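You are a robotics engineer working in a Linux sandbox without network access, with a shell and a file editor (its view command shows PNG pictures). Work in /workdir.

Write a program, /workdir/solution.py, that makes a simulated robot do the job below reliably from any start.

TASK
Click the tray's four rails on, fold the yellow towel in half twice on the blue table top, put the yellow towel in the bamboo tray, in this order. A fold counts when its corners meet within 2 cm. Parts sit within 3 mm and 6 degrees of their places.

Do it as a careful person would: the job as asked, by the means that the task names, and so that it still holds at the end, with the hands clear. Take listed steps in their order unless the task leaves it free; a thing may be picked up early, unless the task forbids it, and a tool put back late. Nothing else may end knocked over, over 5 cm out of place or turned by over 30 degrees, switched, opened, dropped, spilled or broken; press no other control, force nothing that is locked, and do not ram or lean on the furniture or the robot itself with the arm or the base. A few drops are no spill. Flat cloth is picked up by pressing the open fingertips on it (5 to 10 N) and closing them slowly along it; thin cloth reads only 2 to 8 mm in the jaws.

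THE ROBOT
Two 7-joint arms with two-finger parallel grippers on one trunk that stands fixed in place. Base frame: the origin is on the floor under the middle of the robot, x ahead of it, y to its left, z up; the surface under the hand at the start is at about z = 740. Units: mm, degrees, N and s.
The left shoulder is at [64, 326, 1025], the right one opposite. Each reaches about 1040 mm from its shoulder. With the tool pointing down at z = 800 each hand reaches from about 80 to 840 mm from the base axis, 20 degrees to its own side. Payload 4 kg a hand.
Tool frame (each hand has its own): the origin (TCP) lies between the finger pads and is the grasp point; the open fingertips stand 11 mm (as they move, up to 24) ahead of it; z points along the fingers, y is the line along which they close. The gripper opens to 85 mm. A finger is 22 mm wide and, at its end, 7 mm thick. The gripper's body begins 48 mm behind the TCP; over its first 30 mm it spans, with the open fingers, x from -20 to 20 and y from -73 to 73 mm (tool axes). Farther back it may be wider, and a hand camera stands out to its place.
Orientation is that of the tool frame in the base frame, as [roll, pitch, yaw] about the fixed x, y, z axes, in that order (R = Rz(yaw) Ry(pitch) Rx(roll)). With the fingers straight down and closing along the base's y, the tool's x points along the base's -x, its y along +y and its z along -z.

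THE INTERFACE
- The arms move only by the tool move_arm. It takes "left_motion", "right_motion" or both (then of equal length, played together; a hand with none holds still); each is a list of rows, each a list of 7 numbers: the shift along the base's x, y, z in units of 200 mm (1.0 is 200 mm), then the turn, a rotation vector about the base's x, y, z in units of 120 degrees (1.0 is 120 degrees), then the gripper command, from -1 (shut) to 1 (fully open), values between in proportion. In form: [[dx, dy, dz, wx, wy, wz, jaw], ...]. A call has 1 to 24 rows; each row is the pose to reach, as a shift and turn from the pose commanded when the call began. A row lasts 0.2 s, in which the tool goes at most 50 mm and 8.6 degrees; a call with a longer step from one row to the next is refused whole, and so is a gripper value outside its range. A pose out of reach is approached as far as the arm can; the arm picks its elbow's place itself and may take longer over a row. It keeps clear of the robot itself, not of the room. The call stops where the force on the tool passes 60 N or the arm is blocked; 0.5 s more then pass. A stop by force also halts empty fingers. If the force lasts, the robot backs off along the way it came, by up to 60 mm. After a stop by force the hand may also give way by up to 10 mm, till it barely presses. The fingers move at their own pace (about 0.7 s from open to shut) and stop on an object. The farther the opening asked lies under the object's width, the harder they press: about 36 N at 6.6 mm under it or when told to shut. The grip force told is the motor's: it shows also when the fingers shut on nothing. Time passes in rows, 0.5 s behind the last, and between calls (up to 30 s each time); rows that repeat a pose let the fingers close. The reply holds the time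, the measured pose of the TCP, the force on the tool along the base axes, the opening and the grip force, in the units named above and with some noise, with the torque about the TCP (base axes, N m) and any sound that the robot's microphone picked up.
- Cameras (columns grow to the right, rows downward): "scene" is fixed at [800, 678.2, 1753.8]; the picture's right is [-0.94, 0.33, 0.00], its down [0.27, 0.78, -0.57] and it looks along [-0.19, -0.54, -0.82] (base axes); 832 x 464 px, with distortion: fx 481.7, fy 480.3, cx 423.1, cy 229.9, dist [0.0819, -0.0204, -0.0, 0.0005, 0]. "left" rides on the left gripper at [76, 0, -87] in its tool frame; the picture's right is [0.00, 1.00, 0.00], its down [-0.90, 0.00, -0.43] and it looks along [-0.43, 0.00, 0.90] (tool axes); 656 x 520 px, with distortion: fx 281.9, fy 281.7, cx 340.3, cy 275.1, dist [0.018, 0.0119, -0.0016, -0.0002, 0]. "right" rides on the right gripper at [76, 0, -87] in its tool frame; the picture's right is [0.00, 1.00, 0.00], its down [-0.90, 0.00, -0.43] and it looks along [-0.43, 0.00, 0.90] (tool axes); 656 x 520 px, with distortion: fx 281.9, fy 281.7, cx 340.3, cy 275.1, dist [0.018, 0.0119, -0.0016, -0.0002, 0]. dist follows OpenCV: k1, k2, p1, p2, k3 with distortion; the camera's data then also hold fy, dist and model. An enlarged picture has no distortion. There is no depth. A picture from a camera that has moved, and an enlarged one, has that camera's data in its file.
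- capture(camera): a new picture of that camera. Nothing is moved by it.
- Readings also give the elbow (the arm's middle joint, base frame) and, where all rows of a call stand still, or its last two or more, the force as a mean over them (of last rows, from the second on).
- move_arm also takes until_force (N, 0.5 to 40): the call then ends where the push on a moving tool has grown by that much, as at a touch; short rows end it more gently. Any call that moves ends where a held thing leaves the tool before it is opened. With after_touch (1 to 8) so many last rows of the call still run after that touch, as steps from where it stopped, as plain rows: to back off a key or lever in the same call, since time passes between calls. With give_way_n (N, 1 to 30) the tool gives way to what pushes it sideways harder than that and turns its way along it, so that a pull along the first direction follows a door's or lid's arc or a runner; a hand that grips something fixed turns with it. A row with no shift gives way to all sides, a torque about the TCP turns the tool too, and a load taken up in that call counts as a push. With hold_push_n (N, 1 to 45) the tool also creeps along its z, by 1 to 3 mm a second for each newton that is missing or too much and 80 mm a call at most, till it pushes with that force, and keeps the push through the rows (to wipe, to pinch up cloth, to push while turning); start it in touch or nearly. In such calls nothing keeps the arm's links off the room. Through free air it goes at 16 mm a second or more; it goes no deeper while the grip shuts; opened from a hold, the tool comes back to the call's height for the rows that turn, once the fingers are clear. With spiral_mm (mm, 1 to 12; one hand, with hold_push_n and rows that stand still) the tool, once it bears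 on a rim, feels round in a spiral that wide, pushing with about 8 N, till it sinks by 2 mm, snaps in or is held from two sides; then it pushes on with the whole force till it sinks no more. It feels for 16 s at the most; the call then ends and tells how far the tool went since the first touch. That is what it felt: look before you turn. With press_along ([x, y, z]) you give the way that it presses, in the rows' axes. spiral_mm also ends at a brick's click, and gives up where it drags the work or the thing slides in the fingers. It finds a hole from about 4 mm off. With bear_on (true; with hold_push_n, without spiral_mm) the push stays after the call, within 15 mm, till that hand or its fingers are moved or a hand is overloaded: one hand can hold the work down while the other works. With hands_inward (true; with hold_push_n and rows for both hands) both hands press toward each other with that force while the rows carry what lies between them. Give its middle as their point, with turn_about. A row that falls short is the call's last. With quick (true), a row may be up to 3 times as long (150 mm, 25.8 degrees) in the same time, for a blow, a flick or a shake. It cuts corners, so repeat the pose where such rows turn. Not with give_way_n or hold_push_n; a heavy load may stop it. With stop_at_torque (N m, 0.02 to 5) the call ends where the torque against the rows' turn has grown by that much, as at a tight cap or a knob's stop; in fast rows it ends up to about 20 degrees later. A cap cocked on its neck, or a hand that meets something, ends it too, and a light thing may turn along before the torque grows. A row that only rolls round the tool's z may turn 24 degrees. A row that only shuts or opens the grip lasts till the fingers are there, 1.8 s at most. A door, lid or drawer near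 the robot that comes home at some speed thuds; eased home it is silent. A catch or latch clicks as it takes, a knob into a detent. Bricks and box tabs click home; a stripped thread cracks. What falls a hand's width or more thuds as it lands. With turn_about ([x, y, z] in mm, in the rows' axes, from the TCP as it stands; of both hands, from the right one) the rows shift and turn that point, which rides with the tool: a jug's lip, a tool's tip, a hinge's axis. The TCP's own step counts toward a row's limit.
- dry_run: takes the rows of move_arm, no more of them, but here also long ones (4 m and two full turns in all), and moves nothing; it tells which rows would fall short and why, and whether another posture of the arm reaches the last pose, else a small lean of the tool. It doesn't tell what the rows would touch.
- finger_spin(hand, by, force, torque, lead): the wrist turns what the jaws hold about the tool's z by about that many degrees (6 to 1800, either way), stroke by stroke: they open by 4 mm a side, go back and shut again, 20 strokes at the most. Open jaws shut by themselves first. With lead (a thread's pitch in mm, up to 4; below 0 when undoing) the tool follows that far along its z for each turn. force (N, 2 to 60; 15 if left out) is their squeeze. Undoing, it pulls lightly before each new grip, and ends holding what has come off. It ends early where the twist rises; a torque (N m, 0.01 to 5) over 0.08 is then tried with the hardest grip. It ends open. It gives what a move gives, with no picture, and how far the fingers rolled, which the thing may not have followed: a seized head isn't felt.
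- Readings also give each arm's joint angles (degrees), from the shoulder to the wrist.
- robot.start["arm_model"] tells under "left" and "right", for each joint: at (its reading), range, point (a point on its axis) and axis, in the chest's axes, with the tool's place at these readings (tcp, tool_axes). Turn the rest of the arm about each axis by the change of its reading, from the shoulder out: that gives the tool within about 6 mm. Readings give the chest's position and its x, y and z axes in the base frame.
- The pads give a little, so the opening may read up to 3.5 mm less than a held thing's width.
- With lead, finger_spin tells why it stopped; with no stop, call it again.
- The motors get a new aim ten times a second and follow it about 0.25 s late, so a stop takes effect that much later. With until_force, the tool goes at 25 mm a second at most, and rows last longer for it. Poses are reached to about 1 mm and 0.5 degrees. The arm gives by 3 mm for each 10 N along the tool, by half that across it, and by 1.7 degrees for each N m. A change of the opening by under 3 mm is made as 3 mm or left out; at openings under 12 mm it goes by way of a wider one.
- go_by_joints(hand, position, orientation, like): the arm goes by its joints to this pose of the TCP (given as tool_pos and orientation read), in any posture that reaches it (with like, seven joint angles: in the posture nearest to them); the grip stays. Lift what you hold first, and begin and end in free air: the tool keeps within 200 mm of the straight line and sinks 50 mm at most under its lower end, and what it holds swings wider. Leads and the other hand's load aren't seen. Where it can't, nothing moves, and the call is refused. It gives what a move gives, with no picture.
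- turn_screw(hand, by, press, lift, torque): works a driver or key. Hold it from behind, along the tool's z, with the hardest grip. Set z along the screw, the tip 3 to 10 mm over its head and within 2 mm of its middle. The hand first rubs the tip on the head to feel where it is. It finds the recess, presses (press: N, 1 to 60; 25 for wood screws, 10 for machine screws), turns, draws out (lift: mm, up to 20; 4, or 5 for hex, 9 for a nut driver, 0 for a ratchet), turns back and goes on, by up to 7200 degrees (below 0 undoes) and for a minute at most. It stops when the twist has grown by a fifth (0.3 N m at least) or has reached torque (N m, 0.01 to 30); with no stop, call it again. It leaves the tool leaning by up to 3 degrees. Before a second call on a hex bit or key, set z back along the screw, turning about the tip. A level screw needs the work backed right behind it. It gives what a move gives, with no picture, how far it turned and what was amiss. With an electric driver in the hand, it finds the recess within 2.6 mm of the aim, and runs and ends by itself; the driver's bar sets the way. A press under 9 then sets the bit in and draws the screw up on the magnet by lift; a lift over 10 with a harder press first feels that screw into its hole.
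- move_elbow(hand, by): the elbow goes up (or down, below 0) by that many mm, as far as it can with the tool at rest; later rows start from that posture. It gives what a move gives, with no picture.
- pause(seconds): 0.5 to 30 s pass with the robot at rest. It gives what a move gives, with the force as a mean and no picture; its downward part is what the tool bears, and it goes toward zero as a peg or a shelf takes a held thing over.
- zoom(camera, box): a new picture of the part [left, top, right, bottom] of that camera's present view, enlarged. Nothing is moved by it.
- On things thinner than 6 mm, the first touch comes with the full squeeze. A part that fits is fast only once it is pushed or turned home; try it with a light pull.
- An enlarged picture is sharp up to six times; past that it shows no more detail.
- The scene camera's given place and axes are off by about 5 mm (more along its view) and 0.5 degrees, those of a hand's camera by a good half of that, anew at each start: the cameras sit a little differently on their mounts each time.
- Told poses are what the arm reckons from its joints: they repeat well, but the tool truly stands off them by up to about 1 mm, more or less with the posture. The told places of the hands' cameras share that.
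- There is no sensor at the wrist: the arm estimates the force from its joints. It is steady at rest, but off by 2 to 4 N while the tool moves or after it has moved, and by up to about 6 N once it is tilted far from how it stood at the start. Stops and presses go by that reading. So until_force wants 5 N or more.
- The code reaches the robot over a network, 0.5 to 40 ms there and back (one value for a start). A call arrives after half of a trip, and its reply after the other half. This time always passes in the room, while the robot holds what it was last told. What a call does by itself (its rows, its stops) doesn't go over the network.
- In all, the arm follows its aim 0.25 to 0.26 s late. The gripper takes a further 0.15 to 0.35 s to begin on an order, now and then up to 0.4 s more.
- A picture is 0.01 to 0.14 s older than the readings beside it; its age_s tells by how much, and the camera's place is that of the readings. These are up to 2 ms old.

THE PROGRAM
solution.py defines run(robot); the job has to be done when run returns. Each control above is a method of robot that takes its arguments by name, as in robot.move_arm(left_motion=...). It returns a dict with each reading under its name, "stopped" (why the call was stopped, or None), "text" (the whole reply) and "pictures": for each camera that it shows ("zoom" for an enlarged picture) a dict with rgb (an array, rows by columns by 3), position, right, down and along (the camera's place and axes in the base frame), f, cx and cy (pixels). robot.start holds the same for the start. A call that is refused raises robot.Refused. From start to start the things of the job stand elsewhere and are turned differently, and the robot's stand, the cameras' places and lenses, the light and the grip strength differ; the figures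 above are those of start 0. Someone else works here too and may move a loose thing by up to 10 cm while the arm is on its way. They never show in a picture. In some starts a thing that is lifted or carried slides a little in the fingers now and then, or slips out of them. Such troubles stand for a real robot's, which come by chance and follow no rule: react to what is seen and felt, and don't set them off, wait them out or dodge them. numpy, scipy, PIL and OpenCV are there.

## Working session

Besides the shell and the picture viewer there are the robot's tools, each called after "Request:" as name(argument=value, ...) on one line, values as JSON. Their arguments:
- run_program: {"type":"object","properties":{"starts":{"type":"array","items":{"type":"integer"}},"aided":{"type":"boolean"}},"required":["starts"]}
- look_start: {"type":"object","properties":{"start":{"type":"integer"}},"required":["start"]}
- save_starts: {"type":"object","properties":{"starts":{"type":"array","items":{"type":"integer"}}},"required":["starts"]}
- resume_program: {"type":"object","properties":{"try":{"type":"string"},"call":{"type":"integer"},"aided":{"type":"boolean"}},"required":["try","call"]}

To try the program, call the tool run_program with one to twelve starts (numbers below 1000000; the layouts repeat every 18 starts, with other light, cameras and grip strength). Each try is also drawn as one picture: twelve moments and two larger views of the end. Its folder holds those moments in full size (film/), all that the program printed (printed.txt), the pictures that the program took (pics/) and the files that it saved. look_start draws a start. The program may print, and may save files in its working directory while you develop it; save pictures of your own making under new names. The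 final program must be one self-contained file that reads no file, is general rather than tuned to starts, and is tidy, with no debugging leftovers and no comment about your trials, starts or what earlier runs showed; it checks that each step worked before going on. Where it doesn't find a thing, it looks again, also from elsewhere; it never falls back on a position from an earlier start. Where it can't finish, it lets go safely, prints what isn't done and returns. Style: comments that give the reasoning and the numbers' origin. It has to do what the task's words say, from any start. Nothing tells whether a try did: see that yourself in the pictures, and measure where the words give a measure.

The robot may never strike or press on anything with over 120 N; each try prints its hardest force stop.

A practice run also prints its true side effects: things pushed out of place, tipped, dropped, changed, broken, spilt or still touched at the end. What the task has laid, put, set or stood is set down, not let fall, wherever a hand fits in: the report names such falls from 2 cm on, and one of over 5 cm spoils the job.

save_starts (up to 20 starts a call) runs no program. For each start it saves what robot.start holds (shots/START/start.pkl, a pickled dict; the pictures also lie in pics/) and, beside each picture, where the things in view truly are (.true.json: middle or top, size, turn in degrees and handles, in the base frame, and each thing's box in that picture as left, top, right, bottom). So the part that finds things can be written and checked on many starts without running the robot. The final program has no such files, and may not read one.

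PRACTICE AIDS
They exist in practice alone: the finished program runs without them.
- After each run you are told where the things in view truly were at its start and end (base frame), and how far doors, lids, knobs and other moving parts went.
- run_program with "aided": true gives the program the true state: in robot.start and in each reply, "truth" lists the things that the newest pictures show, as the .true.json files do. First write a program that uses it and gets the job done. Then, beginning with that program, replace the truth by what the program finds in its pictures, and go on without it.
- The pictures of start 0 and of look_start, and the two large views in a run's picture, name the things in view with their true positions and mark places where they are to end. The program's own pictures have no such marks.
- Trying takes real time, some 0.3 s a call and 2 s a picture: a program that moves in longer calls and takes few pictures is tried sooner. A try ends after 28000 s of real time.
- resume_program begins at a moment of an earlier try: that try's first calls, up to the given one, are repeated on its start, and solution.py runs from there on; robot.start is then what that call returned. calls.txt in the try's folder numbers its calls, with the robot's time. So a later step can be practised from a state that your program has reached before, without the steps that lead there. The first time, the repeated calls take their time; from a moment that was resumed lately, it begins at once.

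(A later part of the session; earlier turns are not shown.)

```bash
cd /workdir; cat dev/towelwork.py
```

```text
# ---------------------------------------------------------------- handling cloth

def tray_gap(bench, xy):
    """How far xy lies from the tray's outline."""
    local = (np.asarray(xy) - bench.tray[:2]) @ np.array([way(bench.tray[2]), across(way(bench.tray[2]))]).T
    return np.linalg.norm(np.maximum(np.abs(local) - TRAY_HALF, 0), axis=-1)


def near_x(bench):
    """How near to the robot cloth may lie."""
    return max(bench.table[0] - TABLE_HALF[0] + 25, 390.0)


def free_y(bench, width, wanted):
    """The y nearest to wanted at which cloth of that width lies clear of the tray and of the top's left edge."""
    return min(max(wanted, tray_box(bench.tray)[:, 1].max() + width / 2 + 30),
               bench.table[1] + TABLE_HALF[1] - width / 2 - 40)


def see_towel(bench, distance=420.0):
    """The whole towel in one picture of the right hand's camera, which is the calibrated one."""
    xy = bench.table - [50, 0] if bench.towel is None else bench.towel
    for shift in (None, (-60, 120), (-60, -200), (80, 0), (-120, 260)):
        if shift:
            xy, distance = bench.table + shift, 540.0
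        for _ in range(3):
            view = bench.look_at("right", xy, distance)
            update_tray(bench, view)
            try:
                cloth = Cloth(bench, view)
            except Mishap:
                break
            bench.towel = cloth.middle
            if cloth.whole and dist(cloth.middle, xy) < 100:
                return cloth
            xy, distance = cloth.middle, min(distance + 70 * (not cloth.whole), 560.0)
    raise Stuck("the towel was not found")


def hover(bench, poses, height=110.0):
    """Bring the hands named over these poses, with the other one out of the way."""
    bench.go_empty(30, **{h: changed(poses[h], shift=height * UP) if h in poses else aside(h) for h in HANDS})


def carry(bench, stations, step=18.0):
    """Take the held cloth through these poses of the hands, and make sure that it is still held."""
    bench.move(**{h: [s[h] for s in stations] for h in stations[0]}, step=step)
    if min(bench.width(h) for h in stations[0]) < 0.7:
        raise Mishap("the cloth slipped from the fingers")


def let_go(bench):
    """Open the hands and draw them back. One that is blocked by the other gets a second turn."""
    for hand in 2 * HANDS:
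        try:
            if bench.q[hand][6] < 30:
                bench.grip(hand, 50)
            q = bench.q[hand]
            if q[2] < CARRY_Z:
                bench.move(**{hand: reaching(hand, tip_of(q) + [0, 15 * SIDE[hand], CARRY_Z + 40 - q[2]], q[3], q[4:6], q[6])})
        except Mishap:
            pass


# ---------------------------------------------------------------- spreading the towel

CORNERS = np.array([(1, -1), (1, 1), (-1, 1), (-1, -1)])      # by the signs of x and y


def plan_slide(bench, tracks):
    """For one or two tracks of equal length: the poses of the hands that can follow them, or None."""
    if len(tracks) == 2:        # the left hand rather takes what lies left, or farther out
        tracks = sorted(tracks, key=lambda t: -np.mean(t, axis=0) @ way(55))
        choices = [dict(zip(HANDS, order)) for order in (tracks, tracks[::-1])]
    else:
        choices = [{h: tracks[0]} for h in sorted(HANDS, key=lambda h: dist(SHOULDER[h][:2], np.mean(tracks[0], axis=0)))]
    for choice in choices:
        line = choice["left"][0] - choice["right"][0] if len(choice) == 2 else np.array([0.0, 200.0])
        # Side by side the hands need 150 mm; for less they lean apart.
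        lean = max(0.0, 150 - np.linalg.norm(line)) / 4 * unit(line)
        plan = {h: [reaching(h, at(xy, TABLE_Z + 8), heading_near(h, track[0], angle(line) - 90, 180), -SIDE[h] * lean, 0)
                    for xy in track] for h, track in choice.items()}
        over = {h: changed(plan[h][0], shift=(0, 0, 110)) if h in plan else aside(h) for h in HANDS}
        if bench.can_do([over] + [{**over, **{h: plan[h][i] for h in plan}} for i in range(len(tracks[0]))]):
            return plan
    return None


def slide(bench, cloth, plan):
    """Press shut fingertips on the cloth with 7 N and slide them along, after a last look that it still
    lies as it did. A pinch near a corner would curl it for good; a fingertip just slips once it is taut."""
    hover(bench, {h: plan[h][0] for h in plan})
    if cloth.has_moved(bench.look(max(plan))):
        raise Mishap("the towel has been moved")
    bench.move(**{h: plan[h][0] for h in plan})
    bench.move(**{h: bench.q[h] for h in plan}, rest=6, hold_push_n=7, press_along=DOWN)
    bench.move(**{h: [changed(q, shift=(bench.q[h][2] - plan[h][0][2]) * UP) for q in plan[h][1:]] for h in plan},
               step=12, hold_push_n=7, press_along=DOWN)
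    bench.move(**{h: changed(plan[h][-1], shift=(0, 0, 110)) for h in plan})
    bench.move(**{h: changed(bench.q[h], opening=85) for h in plan})


def handle(bench, cloth, corner):
    """Where to press on the cloth to draw out that corner (signs of x and y), and how surely it is one."""
    out = (cloth.outline - cloth.middle) * corner
    merit = out.sum(1) / 280 + cloth.pointed
    merit[(out.min(1) < 0) | (tray_gap(bench, cloth.outline) < 40) | (bench.inside(cloth.outline) < 10)] = -1
    k = merit.argmax()
    return cloth.outline[k] + 16 * unit(cloth.inner(k) - cloth.outline[k]), max(cloth.pointed[k], 0.3) * (merit[k] > 0)


def draw_out(bench, cloth, size, drawn):
    """Slide the two corners that gain most by it to where the flat towel has them. drawn counts, for each
    corner, how much it has been drawn lately: one that did not follow must not be tried for ever."""
    half = size / 2
    centre = np.array([near_x(bench) + half[0], free_y(bench, size[1], 50)])
    starts, sure = map(np.array, zip(*(handle(bench, cloth, corner) for corner in CORNERS)))
    goals = centre + CORNERS * (half - 12)
    strokes = []
    for picks in ([0, 1], [1, 2], [2, 3], [3, 0], [0, 2], [1, 3], [0], [1], [2], [3]):
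        if sure[picks].min() == 0 or (len(picks) == 2 and dist(*starts[picks]) < 70):
            continue
        # Cloth can't be pushed. So the hands part first, and then go on only along the line between them.
        shift = np.zeros(2)
        for k in picks:
            shift = np.where((starts[k] - goals[k] - shift) * CORNERS[k] > 0, starts[k] - goals[k], shift)
        ends = goals[picks] + shift * (CORNERS[picks].sum(0) != 0)
        gain = sure[picks] ** 2 / (1 + drawn[picks]) @ np.minimum(np.linalg.norm(ends - starts[picks], axis=1) + 5, 120)
        # A pull along a diagonal shears the weave.
        gain *= 0.6 if picks in ([0, 2], [1, 3]) else 1
        strokes.append((gain, picks, [[starts[k], goals[k] + shift, end] for k, end in zip(picks, ends)]))
    for _, picks, tracks in sorted(strokes, key=lambda stroke: -stroke[0]):
        plan = plan_slide(bench, tracks)
        if plan:
            drawn /= 2
            drawn[picks] += 1
            slide(bench, cloth, plan)
            bench.towel = (centre + cloth.middle) / 2
            return
    raise Mishap("no corner of the towel can be reached")


def unroll(bench, cloth, shape, k):
    """Slide that side of the cloth inward: a flap folded under it clings to the table and rolls out."""
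    a, b = shape.side(k)
    inward, along = unit(shape.side_middle(k + 2) - shape.side_middle(k)), unit(b - a)
    # The flaps that are left at this stage are up to 50 mm deep, and take twice that to roll out.
    for spots in ((-110, 110), (0,)):
        plan = plan_slide(bench, [[(a + b) / 2 + s * along + depth * inward for depth in (70, 190)] for s in spots])
        if plan:
            return slide(bench, cloth, plan)


def spread(bench):
    """Work the towel until it lies open and within reach. Ripples do no harm, for it is hung up next; flaps do."""
    drawn, unrolled, before = np.zeros(4), np.zeros(4), 0.0
    for stroke in range(24):
        try:
            cloth = see_towel(bench)
            shape = cloth.shape(0)
            size = TOWEL if shape.size[0] > 380 else TOWEL[::-1]
            short = np.tile(size[::-1], 2) - shape.lengths
            # The cloth bends over about 25 mm, so no flap is smaller; a stubborn towel is allowed more by and by.
            allowed = 13 + max(stroke - 12, 0)
            tucked = shape.faults.max() > allowed or short.max() > allowed + 3
            placed = shape.corners[:, 0].min() < near_x(bench) + 30 and in_reach("right", pose(at(shape.corners[2], 830), 0))
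            if not tucked and shape.skew < 25 and placed:
                return cloth, shape
            if tucked and 0.8 < cloth.area < before + 0.08:
                k = np.argmax(shape.faults + np.maximum(np.roll(short, 1), np.roll(short, -1)) / 2 - 15 * unrolled)
                unrolled[k] += 1
                drawn[:], before = 0, 0.0
                unroll(bench, cloth, shape, k)
            else:
                before = cloth.area
                draw_out(bench, cloth, size, drawn)
        except Mishap as mishap:
            print("Trying again, because", mishap)
            let_go(bench)
    raise Stuck("the towel would not lie flat")


# ---------------------------------------------------------------- folding

# How a hand holds an edge: its fingertips lie depth behind that edge and inset within the side edge.
# turn is its heading less that of the line from the right hand to the left; lean is how it lets go.
Hold = namedtuple("Hold", "depth inset turn lean")
P = dict(pd1=42.0, d1=38.0, inset=20.0, margin=12.0, tilt=2.5, zl1=-12.0, zend=10.0, short1=2.0, wopen=40.0, shear=4.0, push=0.0,
         bite=26.0, al=18.0, left2=36.0, zl2=-5.0, H=65.0, short2=13.0, shortl=0.0, brush=40.0, brush2=90.0, lift=70.0,
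         peel1=(128, 0.87), peel2=(128, 0.9), trials=[], lap=20.0, span=80.0)


def find_corner(bench, view, guess, outward):
    """The corner of the cloth, within 50 mm of guess, that points in that direction."""
    level = grid(guess, angle(outward), (70, 50), TABLE_Z + 2, 1.0)
    reddish = (view.sample(level, view.red) > 0.22) & view.shows(level) & (bench.inside(level) > 3)
    labels, count = ndimage.label(ndimage.binary_opening(reddish, disc(1)))
    dye = np.bincount(labels[view.sample(level, view.dyed) > 0.5], minlength=count + 2)[1:]
    points = level[labels == 1 + dye.argmax()][:, :2]
    reach = (points - guess) @ unit(outward)
    if dye.max() < 200 or reach.max() > 66:
        raise Mishap("a corner of the towel is not where it should be")
    # The middle of the outermost 4 mm of a right-angled corner lies 3 mm behind its point.
    return points[reach > reach.max() - 4].mean(0) + 3 * unit(outward)


def find_crease(view, guess, ahead):
    """How far beyond guess the cloth ends in that direction."""
    level = grid(guess, angle(ahead), (60, 15), TABLE_Z + 6, 1.0)
    blue = (view.sample(level, view.red) < 0.22) & view.shows(level)
    return float(np.median(np.where(blue.any(0), blue.argmax(0), 120))) - 60


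def astride(hand, hold, corner, heading, inward, depth):
    """The open jaws with one fingertip on the cloth and the other on the top, just off the edge.
    They lean a little, so that the outer one surely reaches the top."""
    tip = at(corner + depth * inward - SIDE[hand] * hold.inset * way(heading), TABLE_Z + 8)
    return finger_pose(reaching(hand, tip, heading + hold.turn, P['tilt'] * inward, depth + P['margin']), -inward)


def pinch_edge(bench, holds, corners, heading, inward, depth):
    """Take an edge near its corners: one finger pins the cloth, the other sweeps the edge up against it.
    Each hand goes by its own camera, whose error then cancels when it lays that corner on another."""
    hover(bench, {h: astride(h, holds[h], corners[h], heading, inward, depth) for h in holds}, 70)
    seen = {h: find_corner(bench, bench.look(h), corners[h], SIDE[h] * way(heading) - inward) for h in holds}
    if max(dist(seen[h], corners[h]) for h in holds) > 18:
        raise Mishap("the towel has been moved")
    bench.move(**{h: astride(h, holds[h], seen[h], heading, inward, depth) for h in holds})
    bench.move(**{h: bench.q[h] for h in holds}, rest=6, hold_push_n=12)
    bench.move(**{h: [changed(bench.q[h], opening=w, shift=at(inward, 0) * (bench.q[h][6] - w) / 2)
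                      for w in np.linspace(bench.q[h][6] - 4, 0, 11)] for h in holds}, rest=2, hold_push_n=12)
    if min(bench.width(h) for h in holds) < 0.7:
        raise Mishap("the fingers missed the cloth")
    return seen


def holding(holds, corners, heading, ahead, place, share=0.0):
    """Both hands in the upright planes that run ahead from these corners. place(hold) tells how far and
    how high; share is the part of its last lean that a hand has by then."""
    station = {}
    for hand, hold in holds.items():
        far, high = place(hold)
        spot = corners[hand] - SIDE[hand] * hold.inset * way(heading) + far * ahead
        station[hand] = reaching(hand, at(spot, TABLE_Z + high), heading + hold.turn, share * hold.lean * ahead, 0)
    return station


def ends(middle, heading, width):
    return {h: middle + SIDE[h] * way(heading) * width / 2 for h in HANDS}


def hang_up(holds, corners, heading, inward, goal, turn, length):
    """Peel the cloth off the top by its held edge, and swing it round until it hangs over the goal
    with that heading. The hands keep their distance."""
    sense = np.sign(inward @ across(way(heading)))
    start, width = (corners["left"] + corners["right"]) / 2, dist(*corners.values())
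    stations = []
    for done, rise, share in ((0.0, 0.12, 0.9), (0.3, 0.4, 0.75), (0.6, 0.7, 0.6), (0.85, 1.0, 0.45), (1.0, 1.0, 0.35)):
        turned = heading + done * (turn - heading)
        middle = start + done * (goal - start) + inward * (35 + 0.35 * length * rise) * (1 - done)
        stations.append(holding(holds, ends(middle, turned, width), turned, sense * across(way(turned)),
                                lambda hold: (0.0, rise * (length - hold.depth + 30)), share))
    return stations


def fold_over(bench, holds, corners, heading, ahead, length, peels, short, brush, shear=0.0):
    """Lay the lower half of the hanging cloth ahead from about these corners, and the upper half back
    on it. Turning an edge over would leave the held part tucked under; this way it keeps its face up."""
    crease, planned = length / 2 - 3, corners

    def go(place, share, step=15):
        station = holding(holds, corners, heading, ahead, lambda hold: place(hold.depth, crease - hold.depth, hold), share)
        carry(bench, [station], step)
        return station

    for k, (degrees, taut) in enumerate(peels):
        corners = planned
        if k:
            go(lambda d, top, hold: (crease - 0.4 * top, top), 0.3, 20)
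            go(lambda d, top, hold: (100, length - d - 30), 0.3, 25)
            go(lambda d, top, hold: (-brush, length - d + 35), 0.35, 25)
        # The lower edge touches down at a flat angle, so that it trails instead of stubbing.
        go(lambda d, top, hold: (40 - brush, length - d + 2), 0.35)
        go(lambda d, top, hold: (80, length - d - 25), 0.35)
        go(lambda d, top, hold: (crease + 45, top), 0.3)
        go(lambda d, top, hold: (crease + 5, top - 2), 0.3)
        corners = {h: find_corner(bench, bench.look(h), corners[h], SIDE[h] * way(heading) - ahead) + shear * way(heading) for h in HANDS}
        dbg_corners(bench, corners)
        go(lambda d, top, hold: (crease, 0) + taut * top * way(degrees), 0.6, 12)
        go(lambda d, top, hold: (d + short[hold] + 0.27 * top, 0.3 * top), 0.9, 12)
        views = {h: bench.look(h) for h in HANDS}
        lengths = [crease + find_crease(views[h], corners[h] + crease * ahead - SIDE[h] * 35 * way(heading), ahead) for h in HANDS]
        last = go(lambda d, top, hold: (d + short[hold], P['zend'] + 4 * (hold.lean > 0)), 1.0, 12)
        dbg_trial(bench, (degrees, taut), lengths, corners)
    release(bench, holds, last, -ahead)


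def release(bench, holds, poses, outward):
    """Open so that the held edge springs flat, with the finger still that could drag it. A hand that
    has a finger under the cloth draws it out before it rises."""
    under = {h: holds[h].lean > 0 for h in holds}
    opened = {h: [finger_pose(changed(q, opening=w), -outward if under[h] else outward)
                  for w in np.linspace(12, 24 if under[h] else P['wopen'], 4)] for h, q in poses.items()}
    bench.move(**opened)
    dbg_mark(bench, "open")
    if P['push'] and not any(under.values()):
        for h, q in poses.items():
            opened[h].append(finger_pose(tip_pose(tip_of(q) + at(P['push'] * outward, 0), q[3], (0, 0), P['wopen']), outward))
        bench.move(**{h: opened[h][-1] for h in poses}, step=6)
    away = {h: [at(42 * outward, z - 30) if under[h] else z * UP for z in (30, 80)] for h in poses}
    bench.move(**{h: [reaching(h, tip_of(q[-1]) + shift, q[-1][3], q[-1][4:6], q[-1][6]) for shift in away[h]]
                  for h, q in opened.items()}, step=10)
    dbg_mark(bench, "off")
    bench.move(**{h: reaching(h, at(tip_of(bench.q[h]), CARRY_Z), bench.q[h][3] + 40 * under[h], opening=85) for h in poses})


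def first_fold(bench, shape):
    """Take the left hem, and leave the towel with both hems toward the robot."""
    far, near = shape.side(1)
    heading = angle(far - near)
    inward = -across(way(heading))
    holds = {h: Hold(P['d1'], P['inset'], 0.0, P['zl1']) for h in HANDS}
    corners = pinch_edge(bench, holds, {"left": far, "right": near}, heading, inward, P['pd1'])
    # The right hand needs 160 mm beside the tray for the second fold.
    middle, ahead = np.array([near_x(bench) + 35, free_y(bench, TOWEL[1] + 130, 60) + 65]), way(0)
    carry(bench, hang_up(holds, corners, heading, inward, middle - P['brush'] * ahead, 90, TOWEL[0]), 20)
    fold_over(bench, holds, ends(middle, 90, dist(*corners.values())), 90, ahead, TOWEL[0], P['trials'] + [P['peel1']],
              {holds['left']: P['short1']}, P['brush'], P['shear'])
    bench.towel = middle + ahead * TOWEL[0] / 4


def second_fold(bench, shape):
    """Take the right edge, and leave the towel with its corners away from the robot. A pinch would shift
    the two loose corners against each other. So the left hand lifts the edge at the crease, and the
    right hand goes under it there, runs along it, and takes both corners flat between its pads."""
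    corner, crease = shape.side(3)
    heading = angle(crease - corner)
    along, inward = way(heading), across(way(heading))
    holds = {"left": Hold(P['left2'], 26.0, 0.0, P['zl2'])}
    crease = pinch_edge(bench, holds, {"left": crease - 8 * along}, heading, inward, 42.0)["left"]
    carry(bench, [{"left": changed(bench.q["left"], shift=at(-8 * along, P['lift']))}], 12)

    def scoop(far, depth, opening, rise=0.0):
        # At 58 degrees the open knuckles just clear the top; the lower finger is 7 mm thick.
        tip = at(corner + far * along + depth * inward, TABLE_Z + 7 + rise)
        return finger_pose(tip_pose(tip, heading - 180, 58 * inward, opening), inward)

    entry = dist(corner, crease) - 124
    bench.move(right=[scoop(entry, -30, 70, 150), scoop(entry, -15, 70)])
    seen = find_corner(bench, bench.look("right"), corner, -along - inward)
    dbg_corners(bench, {"right": seen})
    corner = corner + along * ((seen - corner) @ along)
    bench.move(right=[scoop(dist(corner, crease) - 124, P['bite'] + 8, 70), scoop(P['al'], P['bite'], 50)], step=8)
    bench.move(right=[scoop(P['al'], P['bite'], w) for w in (40, 30, 22, 14, 6, 0)], rest=2)
    if bench.width("right") < 1.6:      # two layers read 2.3
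        raise Mishap("the fingers did not get both corners")
    dbg_scoop(bench, along, inward)
    holds["right"] = Hold(P['bite'], P['al'] + 8, -180.0, 58.0)
    corners = {"left": crease, "right": corner - 8 * along}
    turn = P['H']
    middle, ahead = np.array([near_x(bench) + 185, free_y(bench, 360, 30)]), across(way(turn))
    carry(bench, hang_up(holds, corners, heading, inward, middle - P['brush2'] * ahead, turn, TOWEL[1]), 20)
    fold_over(bench, holds, ends(middle, turn, dist(*corners.values())), turn, ahead, TOWEL[1], [P['peel2']],
              {holds['left']: P['shortl'], holds['right']: P['short2']}, P['brush2'])
    bench.towel = middle + ahead * TOWEL[1] / 4


def stow(bench, shape):
    """Carry the twice folded towel into the tray, which stands crosswise. The hands pinch up a ridge of all
    four layers right behind the corners, so that these can't shift, and draw it flat again in the tray."""
    lap, span, length = P['lap'], P['span'], TOWEL[1] / 2
    holds = {h: Hold(lap, 26.0, 0.0, 0.0) for h in HANDS}
    corners = dict(zip(("right", "left"), shape.side(0)))
    heading = angle(corners["left"] - corners["right"])

    def jaws(far, high, opening=0.0):
        inward = across(way(heading))
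        shut = holding(holds, corners, heading, inward, lambda hold: (far, high))
        return {h: finger_pose(changed(q, opening=opening), inward) for h, q in shut.items()}

    def stroke(openings, push):     # the finger by the corners stands still
        bench.move(**{h: bench.q[h] for h in HANDS}, rest=6, hold_push_n=push)
        inward = at(across(way(heading)), 0)
        bench.move(**{h: [changed(bench.q[h], opening=w, shift=inward * (w - bench.width(h)) / 2) for w in openings]
                      for h in HANDS}, rest=2, hold_push_n=push)

    hover(bench, jaws(lap, 14, span), 70)
    bench.move(**jaws(lap, 14, span))
    stroke(np.linspace(span - 4, 0, 16), 8)
    free, floor = length - lap - span, FLOOR_Z - TABLE_Z
    stations = [jaws(lap + 10, 40), jaws(lap + 30, 150)]
    carry(bench, stations, 15)
    width, heading = dist(*corners.values()), 90 + wrap(bench.tray[2] - 90, 180)
    corners = ends(bench.tray[:2] - across(way(heading)) * length / 2, heading, width)
    carry(bench, [jaws(135, 150)], 20)
    for far, high in ((135, free + 30), (105, free - 3), (lap - 8, lap + 10), (lap + 5, 13), (lap, 11)):
        carry(bench, [jaws(far, floor + high)], 12)
    stroke(np.linspace(10, span, 15), 5)
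    dbg_mark(bench, "open")
    bench.move(**{h: changed(bench.q[h], shift=110 * UP) for h in HANDS}, step=15)
    bench.towel = bench.tray[:2]
```

```bash
cd /workdir/dev; cat towel.py; cat tray.py; for f in x5.py cx.py dbg.py x9.py m3.py var.py b.sh s.sh sum.sh v.sh offl.py; do echo "### $f"; cat $f; done
```

```text
# ---------------------------------------------------------------- seeing the towel

TOWEL = np.array([450.0, 313.0])    # length and width, measured flat
CELL = 2.0


class Shape(namedtuple("Shape", "corners faults")):
    """A quadrilateral. Side k runs from corner k to the next; its fault is how far the outline strays from it."""

    def side(self, k):
        return self.corners[k % 4], self.corners[(k + 1) % 4]

    def side_middle(self, k):
        return np.mean(self.side(k), axis=0)

    @property
    def size(self):
        """From side 2 to side 0, and from side 3 to side 1."""
        return np.array([dist(self.side_middle(k), self.side_middle(k + 2)) for k in (0, 1)])

    @property
    def lengths(self):
        return np.array([dist(*self.side(k)) for k in range(4)])

    @property
    def skew(self):
        """The difference of the diagonals."""
        return abs(dist(*self.corners[::2]) - dist(*self.corners[1::2]))


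def tray_box(tray):
    return np.array([at(tray[:2] + u * way(tray[2]) * TRAY_HALF[0] + v * across(way(tray[2])) * TRAY_HALF[1], z)
                     for u in (-1, 1) for v in (-1, 1) for z in (TABLE_Z, RAIL_TOP)])


def fourfold(image):
    """Edge directions as complex numbers that are alike for edges at right angles."""
    g = ndimage.gaussian_filter(image, 0.8, order=(1, 0)) + 1j * ndimage.gaussian_filter(image, 0.8, order=(0, 1))
    return g ** 4 / (np.abs(g) ** 2 + 1e-9)


class Cloth:
    """The towel from above, on a map of the top whose rows run along x and whose columns run along y."""

    def __init__(self, bench, view, z=TABLE_Z + 2):
        level = grid(bench.table, 0, TABLE_HALF + 60, z, CELL)
        self.view, self.xy = view, level[..., :2]
        red, self.yellow, seen = view.sample(level, view.red), view.sample(level, view.yellow), view.shows(level)
        dyed = view.sample(level, view.dyed) > 0.5
        # On the blue, all that is reddish is towel. Before wood or the floor only its dye tells it.
        on_blue = seen & (bench.inside(level) > 5) & (view.sample(level, view.region(tray_box(bench.tray))) == 0)
        mask = ndimage.binary_closing(ndimage.binary_opening(dyed, disc(1)), disc(5)) | (on_blue & (red > 0.2))
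        labels, count = ndimage.label(ndimage.binary_opening(mask, disc(1)))
        self.mask = ndimage.binary_fill_holes(labels == 1 + np.bincount(labels[dyed], minlength=count + 2)[1:].argmax())
        self.area = self.mask.sum() * CELL ** 2 / TOWEL.prod()      # as a share of the flat towel's
        if self.area < 0.05:
            raise Mishap("the towel is not in the picture")
        self.middle = self.xy[self.mask].mean(0)
        self.whole = seen[ndimage.binary_dilation(self.mask, disc(2))].all()
        self.weave = fourfold(self.yellow) * ndimage.binary_erosion(self.mask, disc(2))
        contour = max(cv2.findContours(self.mask.astype(np.uint8), cv2.RETR_EXTERNAL, cv2.CHAIN_APPROX_NONE)[0], key=len)
        cells = tuple(contour[:, 0, ::-1].T)
        self.outline = self.xy[cells]
        # The share of a disc round a point of the outline that is cloth: a quarter at a corner, half on a hem.
        share = cv2.filter2D(self.mask.astype(np.float32), -1, disc(20) / disc(20).sum())[cells]
        share += np.linspace(0, 1e-4, len(share))       # no ties
        self.pointed = ramp(-share, -0.40, -0.27) * (share == ndimage.minimum_filter1d(share, 41, mode="wrap"))

    def inner(self, k):
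        """A point well on the cloth behind point k of the outline."""
        return self.xy[self.mask & (np.linalg.norm(self.xy - self.outline[k], axis=2) < 42)].mean(0)

    def has_moved(self, view):
        """Whether that picture shows blue top well within the outline, or dye well outside it."""
        level = np.dstack([self.xy, np.full(self.mask.shape, TABLE_Z + 2)])
        depth = CELL * (ndimage.distance_transform_edt(self.mask) - ndimage.distance_transform_edt(~self.mask))
        blue, dyed = view.sample(level, view.blue) > 0.9, view.sample(level, view.dyed) > 0.9
        # What stands up from the top seems to lie farther out, the more so the lower the camera is.
        margin = 10 if self.shape(0).faults.max() < 8 and self.area > 0.4 else 70
        return (blue & (depth > margin / 3 + 3)).sum() + (dyed & (depth < -margin)).sum() > 150

    def shape(self, toward):
        """The four straight sides that the outline keeps to most. Side 0 faces along the plaid, about
        toward that heading; the others follow to the left. Cloth shears, so each side may be askew."""
        heading = toward + wrap(np.degrees(np.angle(self.weave.sum())) / 4 - toward, 90)
        lines = []
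        for k in range(4):
            normals = way(heading + 90 * k + np.arange(-12.0, 12.1))
            out = self.outline @ normals
            levels = out.max(0) - np.arange(0.0, 36.0)[:, None]
            votes = (np.abs(out[:, None] - levels) < 2.5).sum(0)
            i, j = np.unravel_index(votes.argmax(), votes.shape)
            on = self.outline[np.abs(out[:, j] - levels[i, j]) < 4]
            normal = np.linalg.eigh(np.cov(on.T) + 100 * np.eye(2) - 100 * np.outer(normals[:, j], normals[:, j]))[1][:, 0]
            normal *= np.sign(normal @ normals[:, j])
            lines.append([*normal, on.mean(0) @ normal + CELL / 2])
        lines = np.array(lines)
        corners = np.array([np.linalg.solve(lines[[k - 1, k], :2], lines[[k - 1, k], 2]) for k in range(4)])
        gaps = [np.linalg.norm(np.linspace(a, b, 60)[:, None] - self.outline, axis=2).min(1).max()
                for a, b in zip(corners, np.roll(corners, -1, 0))]
        return Shape(corners, np.maximum(gaps, (self.outline @ lines[:, :2].T - lines[:, 2]).max(0)))


# ---------------------------------------------------------------- seeing the tray

TRAY_HALF = np.array([150.0, 113.0])     # outer half length and half width
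RIM = 14.0                               # width of the rim; the pins stand on its middle line
FLOOR_Z, RIM_Z, RAIL_TOP = 748.0, 766.0, 792.0
LONG, SHORT = 210.0, 140.0               # the rails' lengths


def slot(tray, k):
    """Middle, outward direction and rail length of side k of the tray (x, y, heading of its length)."""
    out = way(tray[2] + 90.0 * k)
    return tray[:2] + out * (TRAY_HALF[k % 2] - RIM / 2), out, (SHORT, LONG)[k % 2]


def search_tray(view, middle, reach):
    """The rectangle within reach of middle that has bamboo inside and, on most sides, none outside."""
    cell, best = 3.0, (0.0, None)
    level = grid(middle, 0, (reach + 200, reach + 200), RIM_Z - 8, cell)
    # The towel counts half: it may lie in the tray, but folded once it is also just the tray's size.
    wood = view.sample(level, ramp(view.red, 0.15, 0.3) * (1 - ramp(view.yellow - view.red, 0.3, 0.45) / 2) * view.seen)
    blue = view.sample(level, view.blue)
    n = len(level)
    length, width = np.round(2 * TRAY_HALF / cell).astype(int)
    for heading in np.arange(0.0, 180.0, 2.0):
        turn = cv2.getRotationMatrix2D(((n - 1) / 2, (n - 1) / 2), -heading, 1.0)
        w, b = cv2.warpAffine(wood, turn, (n, n)), cv2.warpAffine(blue, turn, (n, n))
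        # The neighbouring table is wood too: only blue all round tells the tray from it.
        blue_within = cv2.blur(b, (width, length))
        ring = (cv2.blur(b, (width + 10, length + 10)) * (width + 10) * (length + 10)
                - blue_within * width * length) / (10 * (width + length + 10))
        score = (cv2.blur(w, (width, length)) - 4 * blue_within).clip(0) ** 2 * ring
        i, j = np.unravel_index(score.argmax(), score.shape)
        if score[i, j] > best[0]:
            u, v = (np.array([i, j]) - (n - 1) / 2) * cell
            best = (score[i, j], np.array([*(middle + u * way(heading) + v * across(way(heading))), heading]))
    return best[1] if best[0] > 0.2 else None


def tray_outline(view, tray, filled, span):
    """Pixels on the tray's outline against the blue top, each with its side and height."""
    found = []
    for k in range(4):
        _, out, length = slot(tray, k)
        base = tray[:2] + out * TRAY_HALF[k % 2]
        outside = (view.place[:2] - base) @ out
        if abs(outside) < 6:
            continue
        z = TABLE_Z if outside > 0 else RIM_Z       # from outside, the wall's foot is the outline
        t = np.arange(-TRAY_HALF[1 - k % 2] + 6, TRAY_HALF[1 - k % 2] - 5, 3.0)
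        if k in filled and outside < 0:
            t = t[np.abs(t) > length / 2 + 4]
        points = at(base, z) + t[:, None] * at(across(out), 0)
        normals = np.tile(at(out, 0), (len(t), 1))
        points = points + view.edges(points, normals, span)[:, None] * normals
        sides = points[:, None] + np.array([-2.5, 2.5])[None, :, None] * normals[:, None]
        red, yellow = view.sample(sides, view.red), view.sample(sides, view.yellow)
        bamboo = (yellow[:, 0] - red[:, 0] > -0.03) & (yellow[:, 0] - red[:, 0] < 0.35)
        good = view.shows(sides).all(1) & (red[:, 0] - red[:, 1] > 0.17) & bamboo
        found += [(*uv, k, z) for uv in view.pixels(points[good])]
    return np.array(found).reshape(-1, 4)


def fit_tray(views, tray, filled, mount=None):
    """Refine the tray's pose on its outline. Given a mount and views from several headings, the
    camera's mounting error is solved with it. The pose is None if too little of the outline fits."""
    x = np.concatenate([tray, [0.0], [] if mount is None else mount])
    for span in (12.0, 5.0, 2.5):
        outlines = [tray_outline(v, x[:3], filled, span) for v in views]
        if sum(map(len, outlines)) < 20:
            return None, mount

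        def misses(x):
            parts = []
            for view, o in zip(views, outlines):
                if mount is not None:
                    view.correct(x[4:])
                side = o[:, 2].astype(int)
                p = view.on_level(o[:, :2], o[:, 3])[:, :2] - x[:2]
                parts.append((p * way(x[2] + 90.0 * side).T).sum(1) - TRAY_HALF[side % 2] - x[3])
            # x[3] takes up the blur of the edge; the mount is told to about 3 mm and 0.3 degrees.
            parts.append(x[3:] / np.array([0.3, 3, 3, 3, 0.3, 0.3, 0.3])[:len(x) - 3])
            return np.concatenate(parts)

        x = least_squares(misses, x, loss="soft_l1", f_scale=0.3).x
    side = np.concatenate([o[:, 2] for o in outlines]) % 2
    close = np.abs(misses(x)[:len(side)]) < 1.2
    if close.mean() < 0.7 or min((close & (side == a)).sum() for a in (0, 1)) < 10:
        return None, mount
    return x[:3], (None if mount is None else x[4:])
### x5.py
def TC(A):
    A.robot.capture(camera='scene'); t=truth('towel')
    return np.array(t[0]['own_corners']) if t else np.zeros((4,3))
def show(A,tag):
    c=TC(A); D=np.linalg.norm(c[:,None]-c,axis=2).round().astype(int); t=truth('towel')
    log(tag,str((c-[0,0,740]).round().astype(int).tolist()).replace(', ',','),[D[0,1],D[1,2],D[2,3],D[3,0],D[0,2],D[1,3]],'w',A.width('left'),A.width('right'),'tips',str([(tip_of(A.q[h])-[0,0,740]).round().astype(int).tolist() for h in HANDS]).replace(', ',','),'top',t and int(t[0]['top_z']-740)); return c
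def dbg_corners(A,C): log('   corners',list(C.values()))
def dbg_mark(A,t):
    show(A,'  '+t)
    if PICS:
        for h in HANDS: A.robot.zoom(camera=h,box=[200,195,480,405])
def dbg_scoop(A,e,d): show(A,'  scooped')
PICS=0
def dbg_trial(A,p,L,C): log('TRIAL',p,'crease',L,'corners',list(C.values())); show(A,'  down')
_carry=carry
def carry(b,st,step=18.):
    _carry(b,st,step)
    if VERB[0] and (len(st)>1 or VERB[0]>1): show(b,'  carried')
VERB=[1]
_pe=pinch_edge
def pinch_edge(b,*a):
    r=_pe(b,*a); show(b,'  pinched'); log('   corners',list(r.values())); return r
def fold_stage(A,S):
    first_fold(A,S)
    C=see_towel(A,360); S=C.shape(0); log('FOLD1',S.lengths,S.faults,S.skew)
    VERB[0]=2
    second_fold(A,S)
    C=see_towel(A,300); S=C.shape(P['H']-90); log('FOLD2',S.lengths,S.faults,S.skew)
    locate_tray(A)
    if A.tray_home is None: A.tray_home=A.tray.copy()
    drag_tray(A,np.array([max(near_x(A)+90,480),-250,A.tray[2]+wrap(90-A.tray[2],180)]))
    C=see_towel(A,300)
    stow(A,C.shape(P['H']-90))
    C=see_towel(A,300); S=C.shape(0); log('STOWED',S.lengths,S.faults,S.corners.mean(0),A.tray)
def towel_stage(A):
    over=tray_box(A.tray)[:,1].max()+195
    if over>15:
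        if A.tray_home is None: A.tray_home=A.tray.copy()
        drag_tray(A,A.tray-[0,over,0])
    while 1:
        C,S=spread(A); log('SPREAD',S.lengths,S.faults,S.skew)
        try: return fold_stage(A,S)
        except Mishap as e:
            log('MISHAP',_tb.format_exc()[-330:].replace('\n',' '))
            if A.reply['time_s']>800: raise
            let_go(A); P['trials']=[]
### cx.py


def boot(robot,state=None,n='',hl=0,hr=0):
    A=Bench(robot)
    if state:
        d=_pickle.load(open(f'/workdir/runs/{state}/state{n}.pkl','rb')); q=d.pop('q'); vars(A).update(d)
        hl,hr=q['left'][3],q['right'][3]
    for h,hd in zip(HANDS,(hl,hr)):
        A.q[h][3]=hd+wrap(A.q[h][3]-hd); A.q[h][6]=A.width(h) if A.width(h)>14 else 0
    return A
def keep(A):
    for f in('state.pkl',f'state{_N[0]}.pkl'): _pickle.dump({k:v for k,v in vars(A).items() if k not in('robot','reply','overview')},open(f,'wb'))
def tc(tag=''):
    t=truth('towel')
    if not t: log(tag,'towel unseen'); return None
    t=t[0]; c=np.array(t['own_corners']); D=np.linalg.norm(c[:,None]-c,axis=2).round().astype(int)
    log(tag,str(c.astype(int).tolist()).replace(', ',','),[D[0,1],D[1,2],D[2,3],D[3,0],D[0,2],D[1,3]],t['lies_open'],int(t['top_z']))
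    return c
def tw(A,tag='',cam='scene'):
    A.robot.capture(camera=cam); return tc(tag)
def W(A,tag): log('  ',tag,'w',A.width('left'),A.width('right'),'tips',tip_of(A.q['left']),tip_of(A.q['right']))
def draw(C,size=330):
    v=C.view; L=grid(C.middle,180,(size*.8,size),742,1.4); im=np.clip(v.sample(L,np.exp(v.log)-12),0,255).astype(np.uint8).copy()
    px=lambda p:tuple(int(x) for x in ((L[0,0,:2]-p)/1.4)[::-1])
    for k in np.flatnonzero(C.pointed): cv2.putText(im,f'{C.pointed[k]:.1f}',px(C.outline[k]),0,.4,(255,255,255),1)
    for t in truth('towel'):
        for i,c in enumerate(t['own_corners']): cv2.circle(im,px(np.array(c[:2])),3,(255,0,0),1)
    if C.shape(0).faults.max()<30: cv2.polylines(im,[np.array([px(p) for p in C.shape(0).corners])],True,(0,255,255),1)
    cv2.putText(im,f'{C.area:.2f}',(4,34),0,.45,(255,255,255),1)
    cv2.imwrite(f'c{_N[0]:03d}.png',im[...,::-1])
_see=see_towel
def see_towel(A,*a):
    C=_see(A,*a); draw(C); keep(A); tc(f'see {C.area:.2f}'); return C
trace('unroll',after=lambda r,b,c,s,k:['side',k,s.faults,s.lengths])
_fmt0=_fmt
def _fmt(x): return '' if isinstance(x,Cloth) else _fmt0(x)
### dbg.py


# ---- development only
import time as _time, pickle as _pickle, json as _json, functools as _ft, traceback as _tb
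_LOG = open('log.txt', 'w'); _B=[None]; _N=[0]; _TRUTH=[[]]
def log(*a):
    with np.printoptions(precision=1, suppress=True, linewidth=250, floatmode='maxprec'):
        t=_B[0].reply['time_s'] if _B[0] is not None and hasattr(_B[0],'reply') else 0
        print(f'[{_N[0]} {t:.0f}s]',*[_fmt(x) for x in a], file=_LOG, flush=True)
def _fmt(x):
    if isinstance(x,(float,np.floating)): return f'{x:.2f}' if abs(x)<10 else f'{x:.1f}'
    if isinstance(x,(tuple,list)): return '('+' '.join(str(_fmt(y)) for y in x)+')'
    if isinstance(x,np.ndarray) and x.size>24: return f'<{x.shape}>'
    if isinstance(x,(View,Bench)): return ''
    return x
print_=print
def print(*a,**k):
    if 'file' not in k: log('PRINT',*a)
    print_(*a,**k)
def truth(name,r=None):
    return [t for t in (_TRUTH[0] if r is None else r.get('truth', [])) if name in t['name'] and 'centre' in t]
class _Robot:
    def __init__(s,r): s.r=r; s.start=r.start; s.Refused=r.Refused
    def __getattr__(s,n):
        f=getattr(s.r,n)
        def g(**k):
            _N[0]+=1; r=f(**k)
            if n in('capture','zoom'): _TRUTH[0]=r.get('truth',[])
            elif n!='dry_run':
                st=r.get('stopped')
                print_(_N[0],n,round(r['time_s']),*[np.round(r[h+k]).astype(int).tolist() for h in HANDS for k in('_tool_pos','_joint angles','_elbow')],file=_J,flush=True)
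                if n=='go_by_joints' and _N[0]>2: log('  reset',k['hand'])
                if (st and 'as much as was asked' not in st) or r.get('heard'): log('  STOP' if st else '  heard',(st or '').replace('; the commanded pose is now the measured one','')[:200],r.get('heard'))
                if 'out of reach' in r['text']: log('  REACH',[l for l in r['text'].split('\n') if 'out of reach' in l or 'joint angles' in l],_B[0].q)
            return r
        return g
_init=Bench.__init__
def _i(self,robot): _B[0]=self; _init(self,_Robot(robot))
Bench.__init__=_i
def trace(*names,after=None):
    for n in names:
        def mk(n,f):
            def g(*a,**k):
                if after is None: log('>',n,*a[1:])
                r=f(*a,**k)
                if after is not None: log('<',n,r,*after(r,*a))
                return r
            return g
        globals()[n]=mk(n,globals()[n])
def brief(A,h,tag=''):
    log('  ',tag,h,A.q[h],'w',A.width(h),'F',np.array(A.reply[h+'_ft_force']))
def joints(A): log('    joints',np.round(A.reply['left_joint angles']),np.round(A.reply['right_joint angles']))
def _near(name,p):
    T=truth(name)
    if not T: return None
    t=min(T,key=lambda t:dist(t['centre'][:2],p[:2])); return (np.array(t['centre']),t['yaw'],t['tilt'])
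trace('move_rail','hand_over','seat_rail','drag_tray','set_down')
trace('measure_rail',after=lambda r,b,h,g:[h,'true',r and _near('rail',r.middle)])
trace('calibrate_on_tray',after=lambda r,b:[b.tray,b.mount['right'],'table',b.table])
trace('rail_in_hand',after=lambda r,v,q,l:['true',(lambda t:t and ((t[0][:2]-q[:2])@way(q[3]),(t[0][:2]-q[:2])@across(way(q[3])),q[2]-t[0][2],t[2]))(_near('rail',q)),'tray',_B[0].tray,_near('bamboo',q)])
trace('check_rails',after=lambda r,b:[b.filled])
_J=open('joints.txt','w')
def zoom(bench,point,mm=120):
    p=bench.robot.capture(camera='scene')['pictures']['scene']
    R=np.array([p['right'],p['down'],p['along']]); c=R@(np.array(point,float)-p['position'])
    u,v=p['cx']+p['f']*c[0]/c[2],p['cy']+p['f']*c[1]/c[2]; r=mm*p['f']/c[2]
    return bench.robot.zoom(camera='scene',box=[int(u-r),int(v-r*.7),int(u+r),int(v+r*.7)])
### x9.py
def run(robot):
  global PICS; PICS=1
  try:
    A=boot(robot,'051_start71',182)
    towel_stage(A)
  except Exception: log('FAILED',_tb.format_exc())
### m3.py
def layout(robot):
    L=_pickle.load(open('/workdir/dev/layouts.pkl','rb')); t=[t for t in robot.start['truth'] if 'bamboo' in t['name'] and 'centre' in t]
    return min(L,key=lambda k:dist(L[k][1],t[0]['centre'][:2])+abs(wrap(L[k][2]-t[0]['yaw'],180))/3) if t else 0
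def run(robot):
    global PICS; PICS=1
    A = Bench(robot)
    try:
        k=layout(robot); v=VARIANTS[k%len(VARIANTS)]; P.update(COMMON); P.update(v)
        survey(A)
        click_rails_on(A)
        log('RAILS DONE',k,v); keep(A)
        towel_stage(A)
    except Exception as e:
        log('FAILED',_tb.format_exc()[-500:])
### var.py
COMMON=dict(trials=[(128,.96),(110,.98),(110,.88),(140,.8)])
VARIANTS=[dict(),dict(zl1=-25.,zend=8.,wopen=50.,push=18.),dict(zl1=0.,zend=20.,wopen=50.)]
### b.sh
#!/bin/sh
cd /workdir/dev; F=""; for f in lib tray rails railwork towel towelwork; do [ -f $f.py ] && F="$F $f.py"; done
cat $F dbg.py "$@" > ../solution.py; python3 -m py_compile ../solution.py && rm -rf ../__pycache__; date
### s.sh
#!/bin/sh
# s.sh RUN FROM [starts]: the log of each start from the line that matches FROM
cd /workdir; R=$1; P=$2; shift; shift
for d in $(if [ $# = 0 ]; then ls -d runs/${R}_*; else for s in "$@"; do echo runs/${R}_start$s; done; fi); do echo "== $d"; sed -n "/$P/,\$p" $d/log.txt | grep -v "reset\|press_down\|< carry\|drag_tray\|^$" | cut -c1-170; done
### sum.sh
#!/bin/sh
# sum.sh RUN: the towel stage in short
cd /workdir; for d in runs/$1_*; do echo "== $d $(sed -n '/RAILS DONE/,/SPREAD/p' $d/log.txt | grep -o 'see [01]\.[0-9]*\|side [0-9]\|Trying again.*' | sed 's/see //; s/Trying again, because/!/' | cut -c1-40 | tr '\n' ' ')"; grep -A12 "FAILED" $d/log.txt | tail -2; sed -n '/SPREAD/,$p' $d/log.txt | grep "see\|FOLD\|SPREAD\|STOWED\|PRINT\|STOP" | sed 's/^\[[0-9]* [0-9]*s\] //; s/\[\[.*\]\]//; s/\. / /g; s/\.[0-9]\([] ]\)/\1/g' | tr '\n' '|' | sed 's/  */ /g'; echo; done
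### v.sh
#!/bin/sh
# v.sh RUN [cols] [width] [pattern]: log, and montage of the drawn maps and of the pictures that match
cd /workdir; R=$(ls -d runs/$1* | head -1); grep -v KEPT $R/log.txt | cut -c1-200; grep KEPT $R/log.txt | tail -1; tail -1 $R/calls.txt | cut -c1-60
python3 dev/mont.py pics/m.png ${2:-3} ${3:-472} $(ls $R/c[0-9]*.png) $(ls $R/pics/*.png | grep -v /000_ | grep "${4:-zoom}")
### offl.py
# offline walk through the fold routines with a fake robot: reach and wrist roll
import re,sys
src=''.join(open(f'/workdir/dev/{f}.py').read() for f in 'lib tray rails railwork towel towelwork'.split()); exec(src)
def arm(hand,q):
    z=axes(q)[:,2]; w=q[:3]-WRIST*z; line=w-SHOULDER[hand]; span=np.linalg.norm(line); line/=span
    a=np.arccos(np.clip((span**2+FOREARM**2-UPPER_ARM**2)/(2*span*FOREARM),-1,1)); f=line*np.cos(a)-unit(UP-line[2]*line)*np.sin(a)
    x0=unit(f-(f@z)*z); x=axes(q)[:,0]
    return w,w-FOREARM*f,span,np.degrees(np.arccos(f@z)),np.degrees(np.arctan2(np.cross(x,x0)@z,x@x0))
class Fake(Bench):
    def __init__(s,table,tray): s.table=np.array(table,float); s.tray=np.array(tray,float); s.q={h:aside(h) for h in HANDS}
    def width(s,h): return max(2.5,s.q[h][6])
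    def look(s,h): return None
    def go_empty(s,drift=0,**g): s.move(**g)
    def move(s,step=0,rest=0,**g):
        P_={h:np.atleast_2d(g[h]) for h in HANDS if h in g}; n=len(next(iter(P_.values())))
        for i in (range(n) if n<6 or len(P_)==2 and P_['left'][0][6]==0 else [n-1]):
            for h in P_: s.q[h]=P_[h][i]
            A={h:arm(h,s.q[h]) for h in HANDS}
            pts={h:np.vstack([np.linspace(A[h][1],A[h][0],12),np.linspace(A[h][0],s.q[h][:3],12)]) for h in HANDS}
            print(' | '.join('%4d %4d %3d h%4d l%3d %3d sp%3d b%3d r%4d'%(*(tip_of(s.q[h])-[0,0,740]),s.q[h][3],*s.q[h][4:6],*A[h][2:]) for h in HANDS),'gap %d'%np.linalg.norm(pts['left'][:,None]-pts['right'],axis=2).min())
def find_corner(b,v,g,o): return g
def dbg_corners(*a): pass
def find_crease(*a): return 0
dbg_trial=dbg_mark=dbg_scoop=dbg_corners
R=lambda x0,x1,y0,y1:Shape(np.array([[x1,y0],[x1,y1],[x0,y1],[x0,y0]],float),np.zeros(4))
if __name__=='__main__':
    B=Fake((571,-65),(598,-350,92)); print('F1'); first_fold(B,R(390,703,-165,285)); m=B.towel
    print('F2'); second_fold(B,R(m[0]-112,m[0]+112,m[1]-156,m[1]+156)); m=B.towel; B.tray=np.array([480,-250,90.])
    print('ST'); S=R(-78,78,-112,112); stow(B,Shape(m+S.corners@np.array([way(P['H']-90),way(P['H'])]),S.faults))
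```

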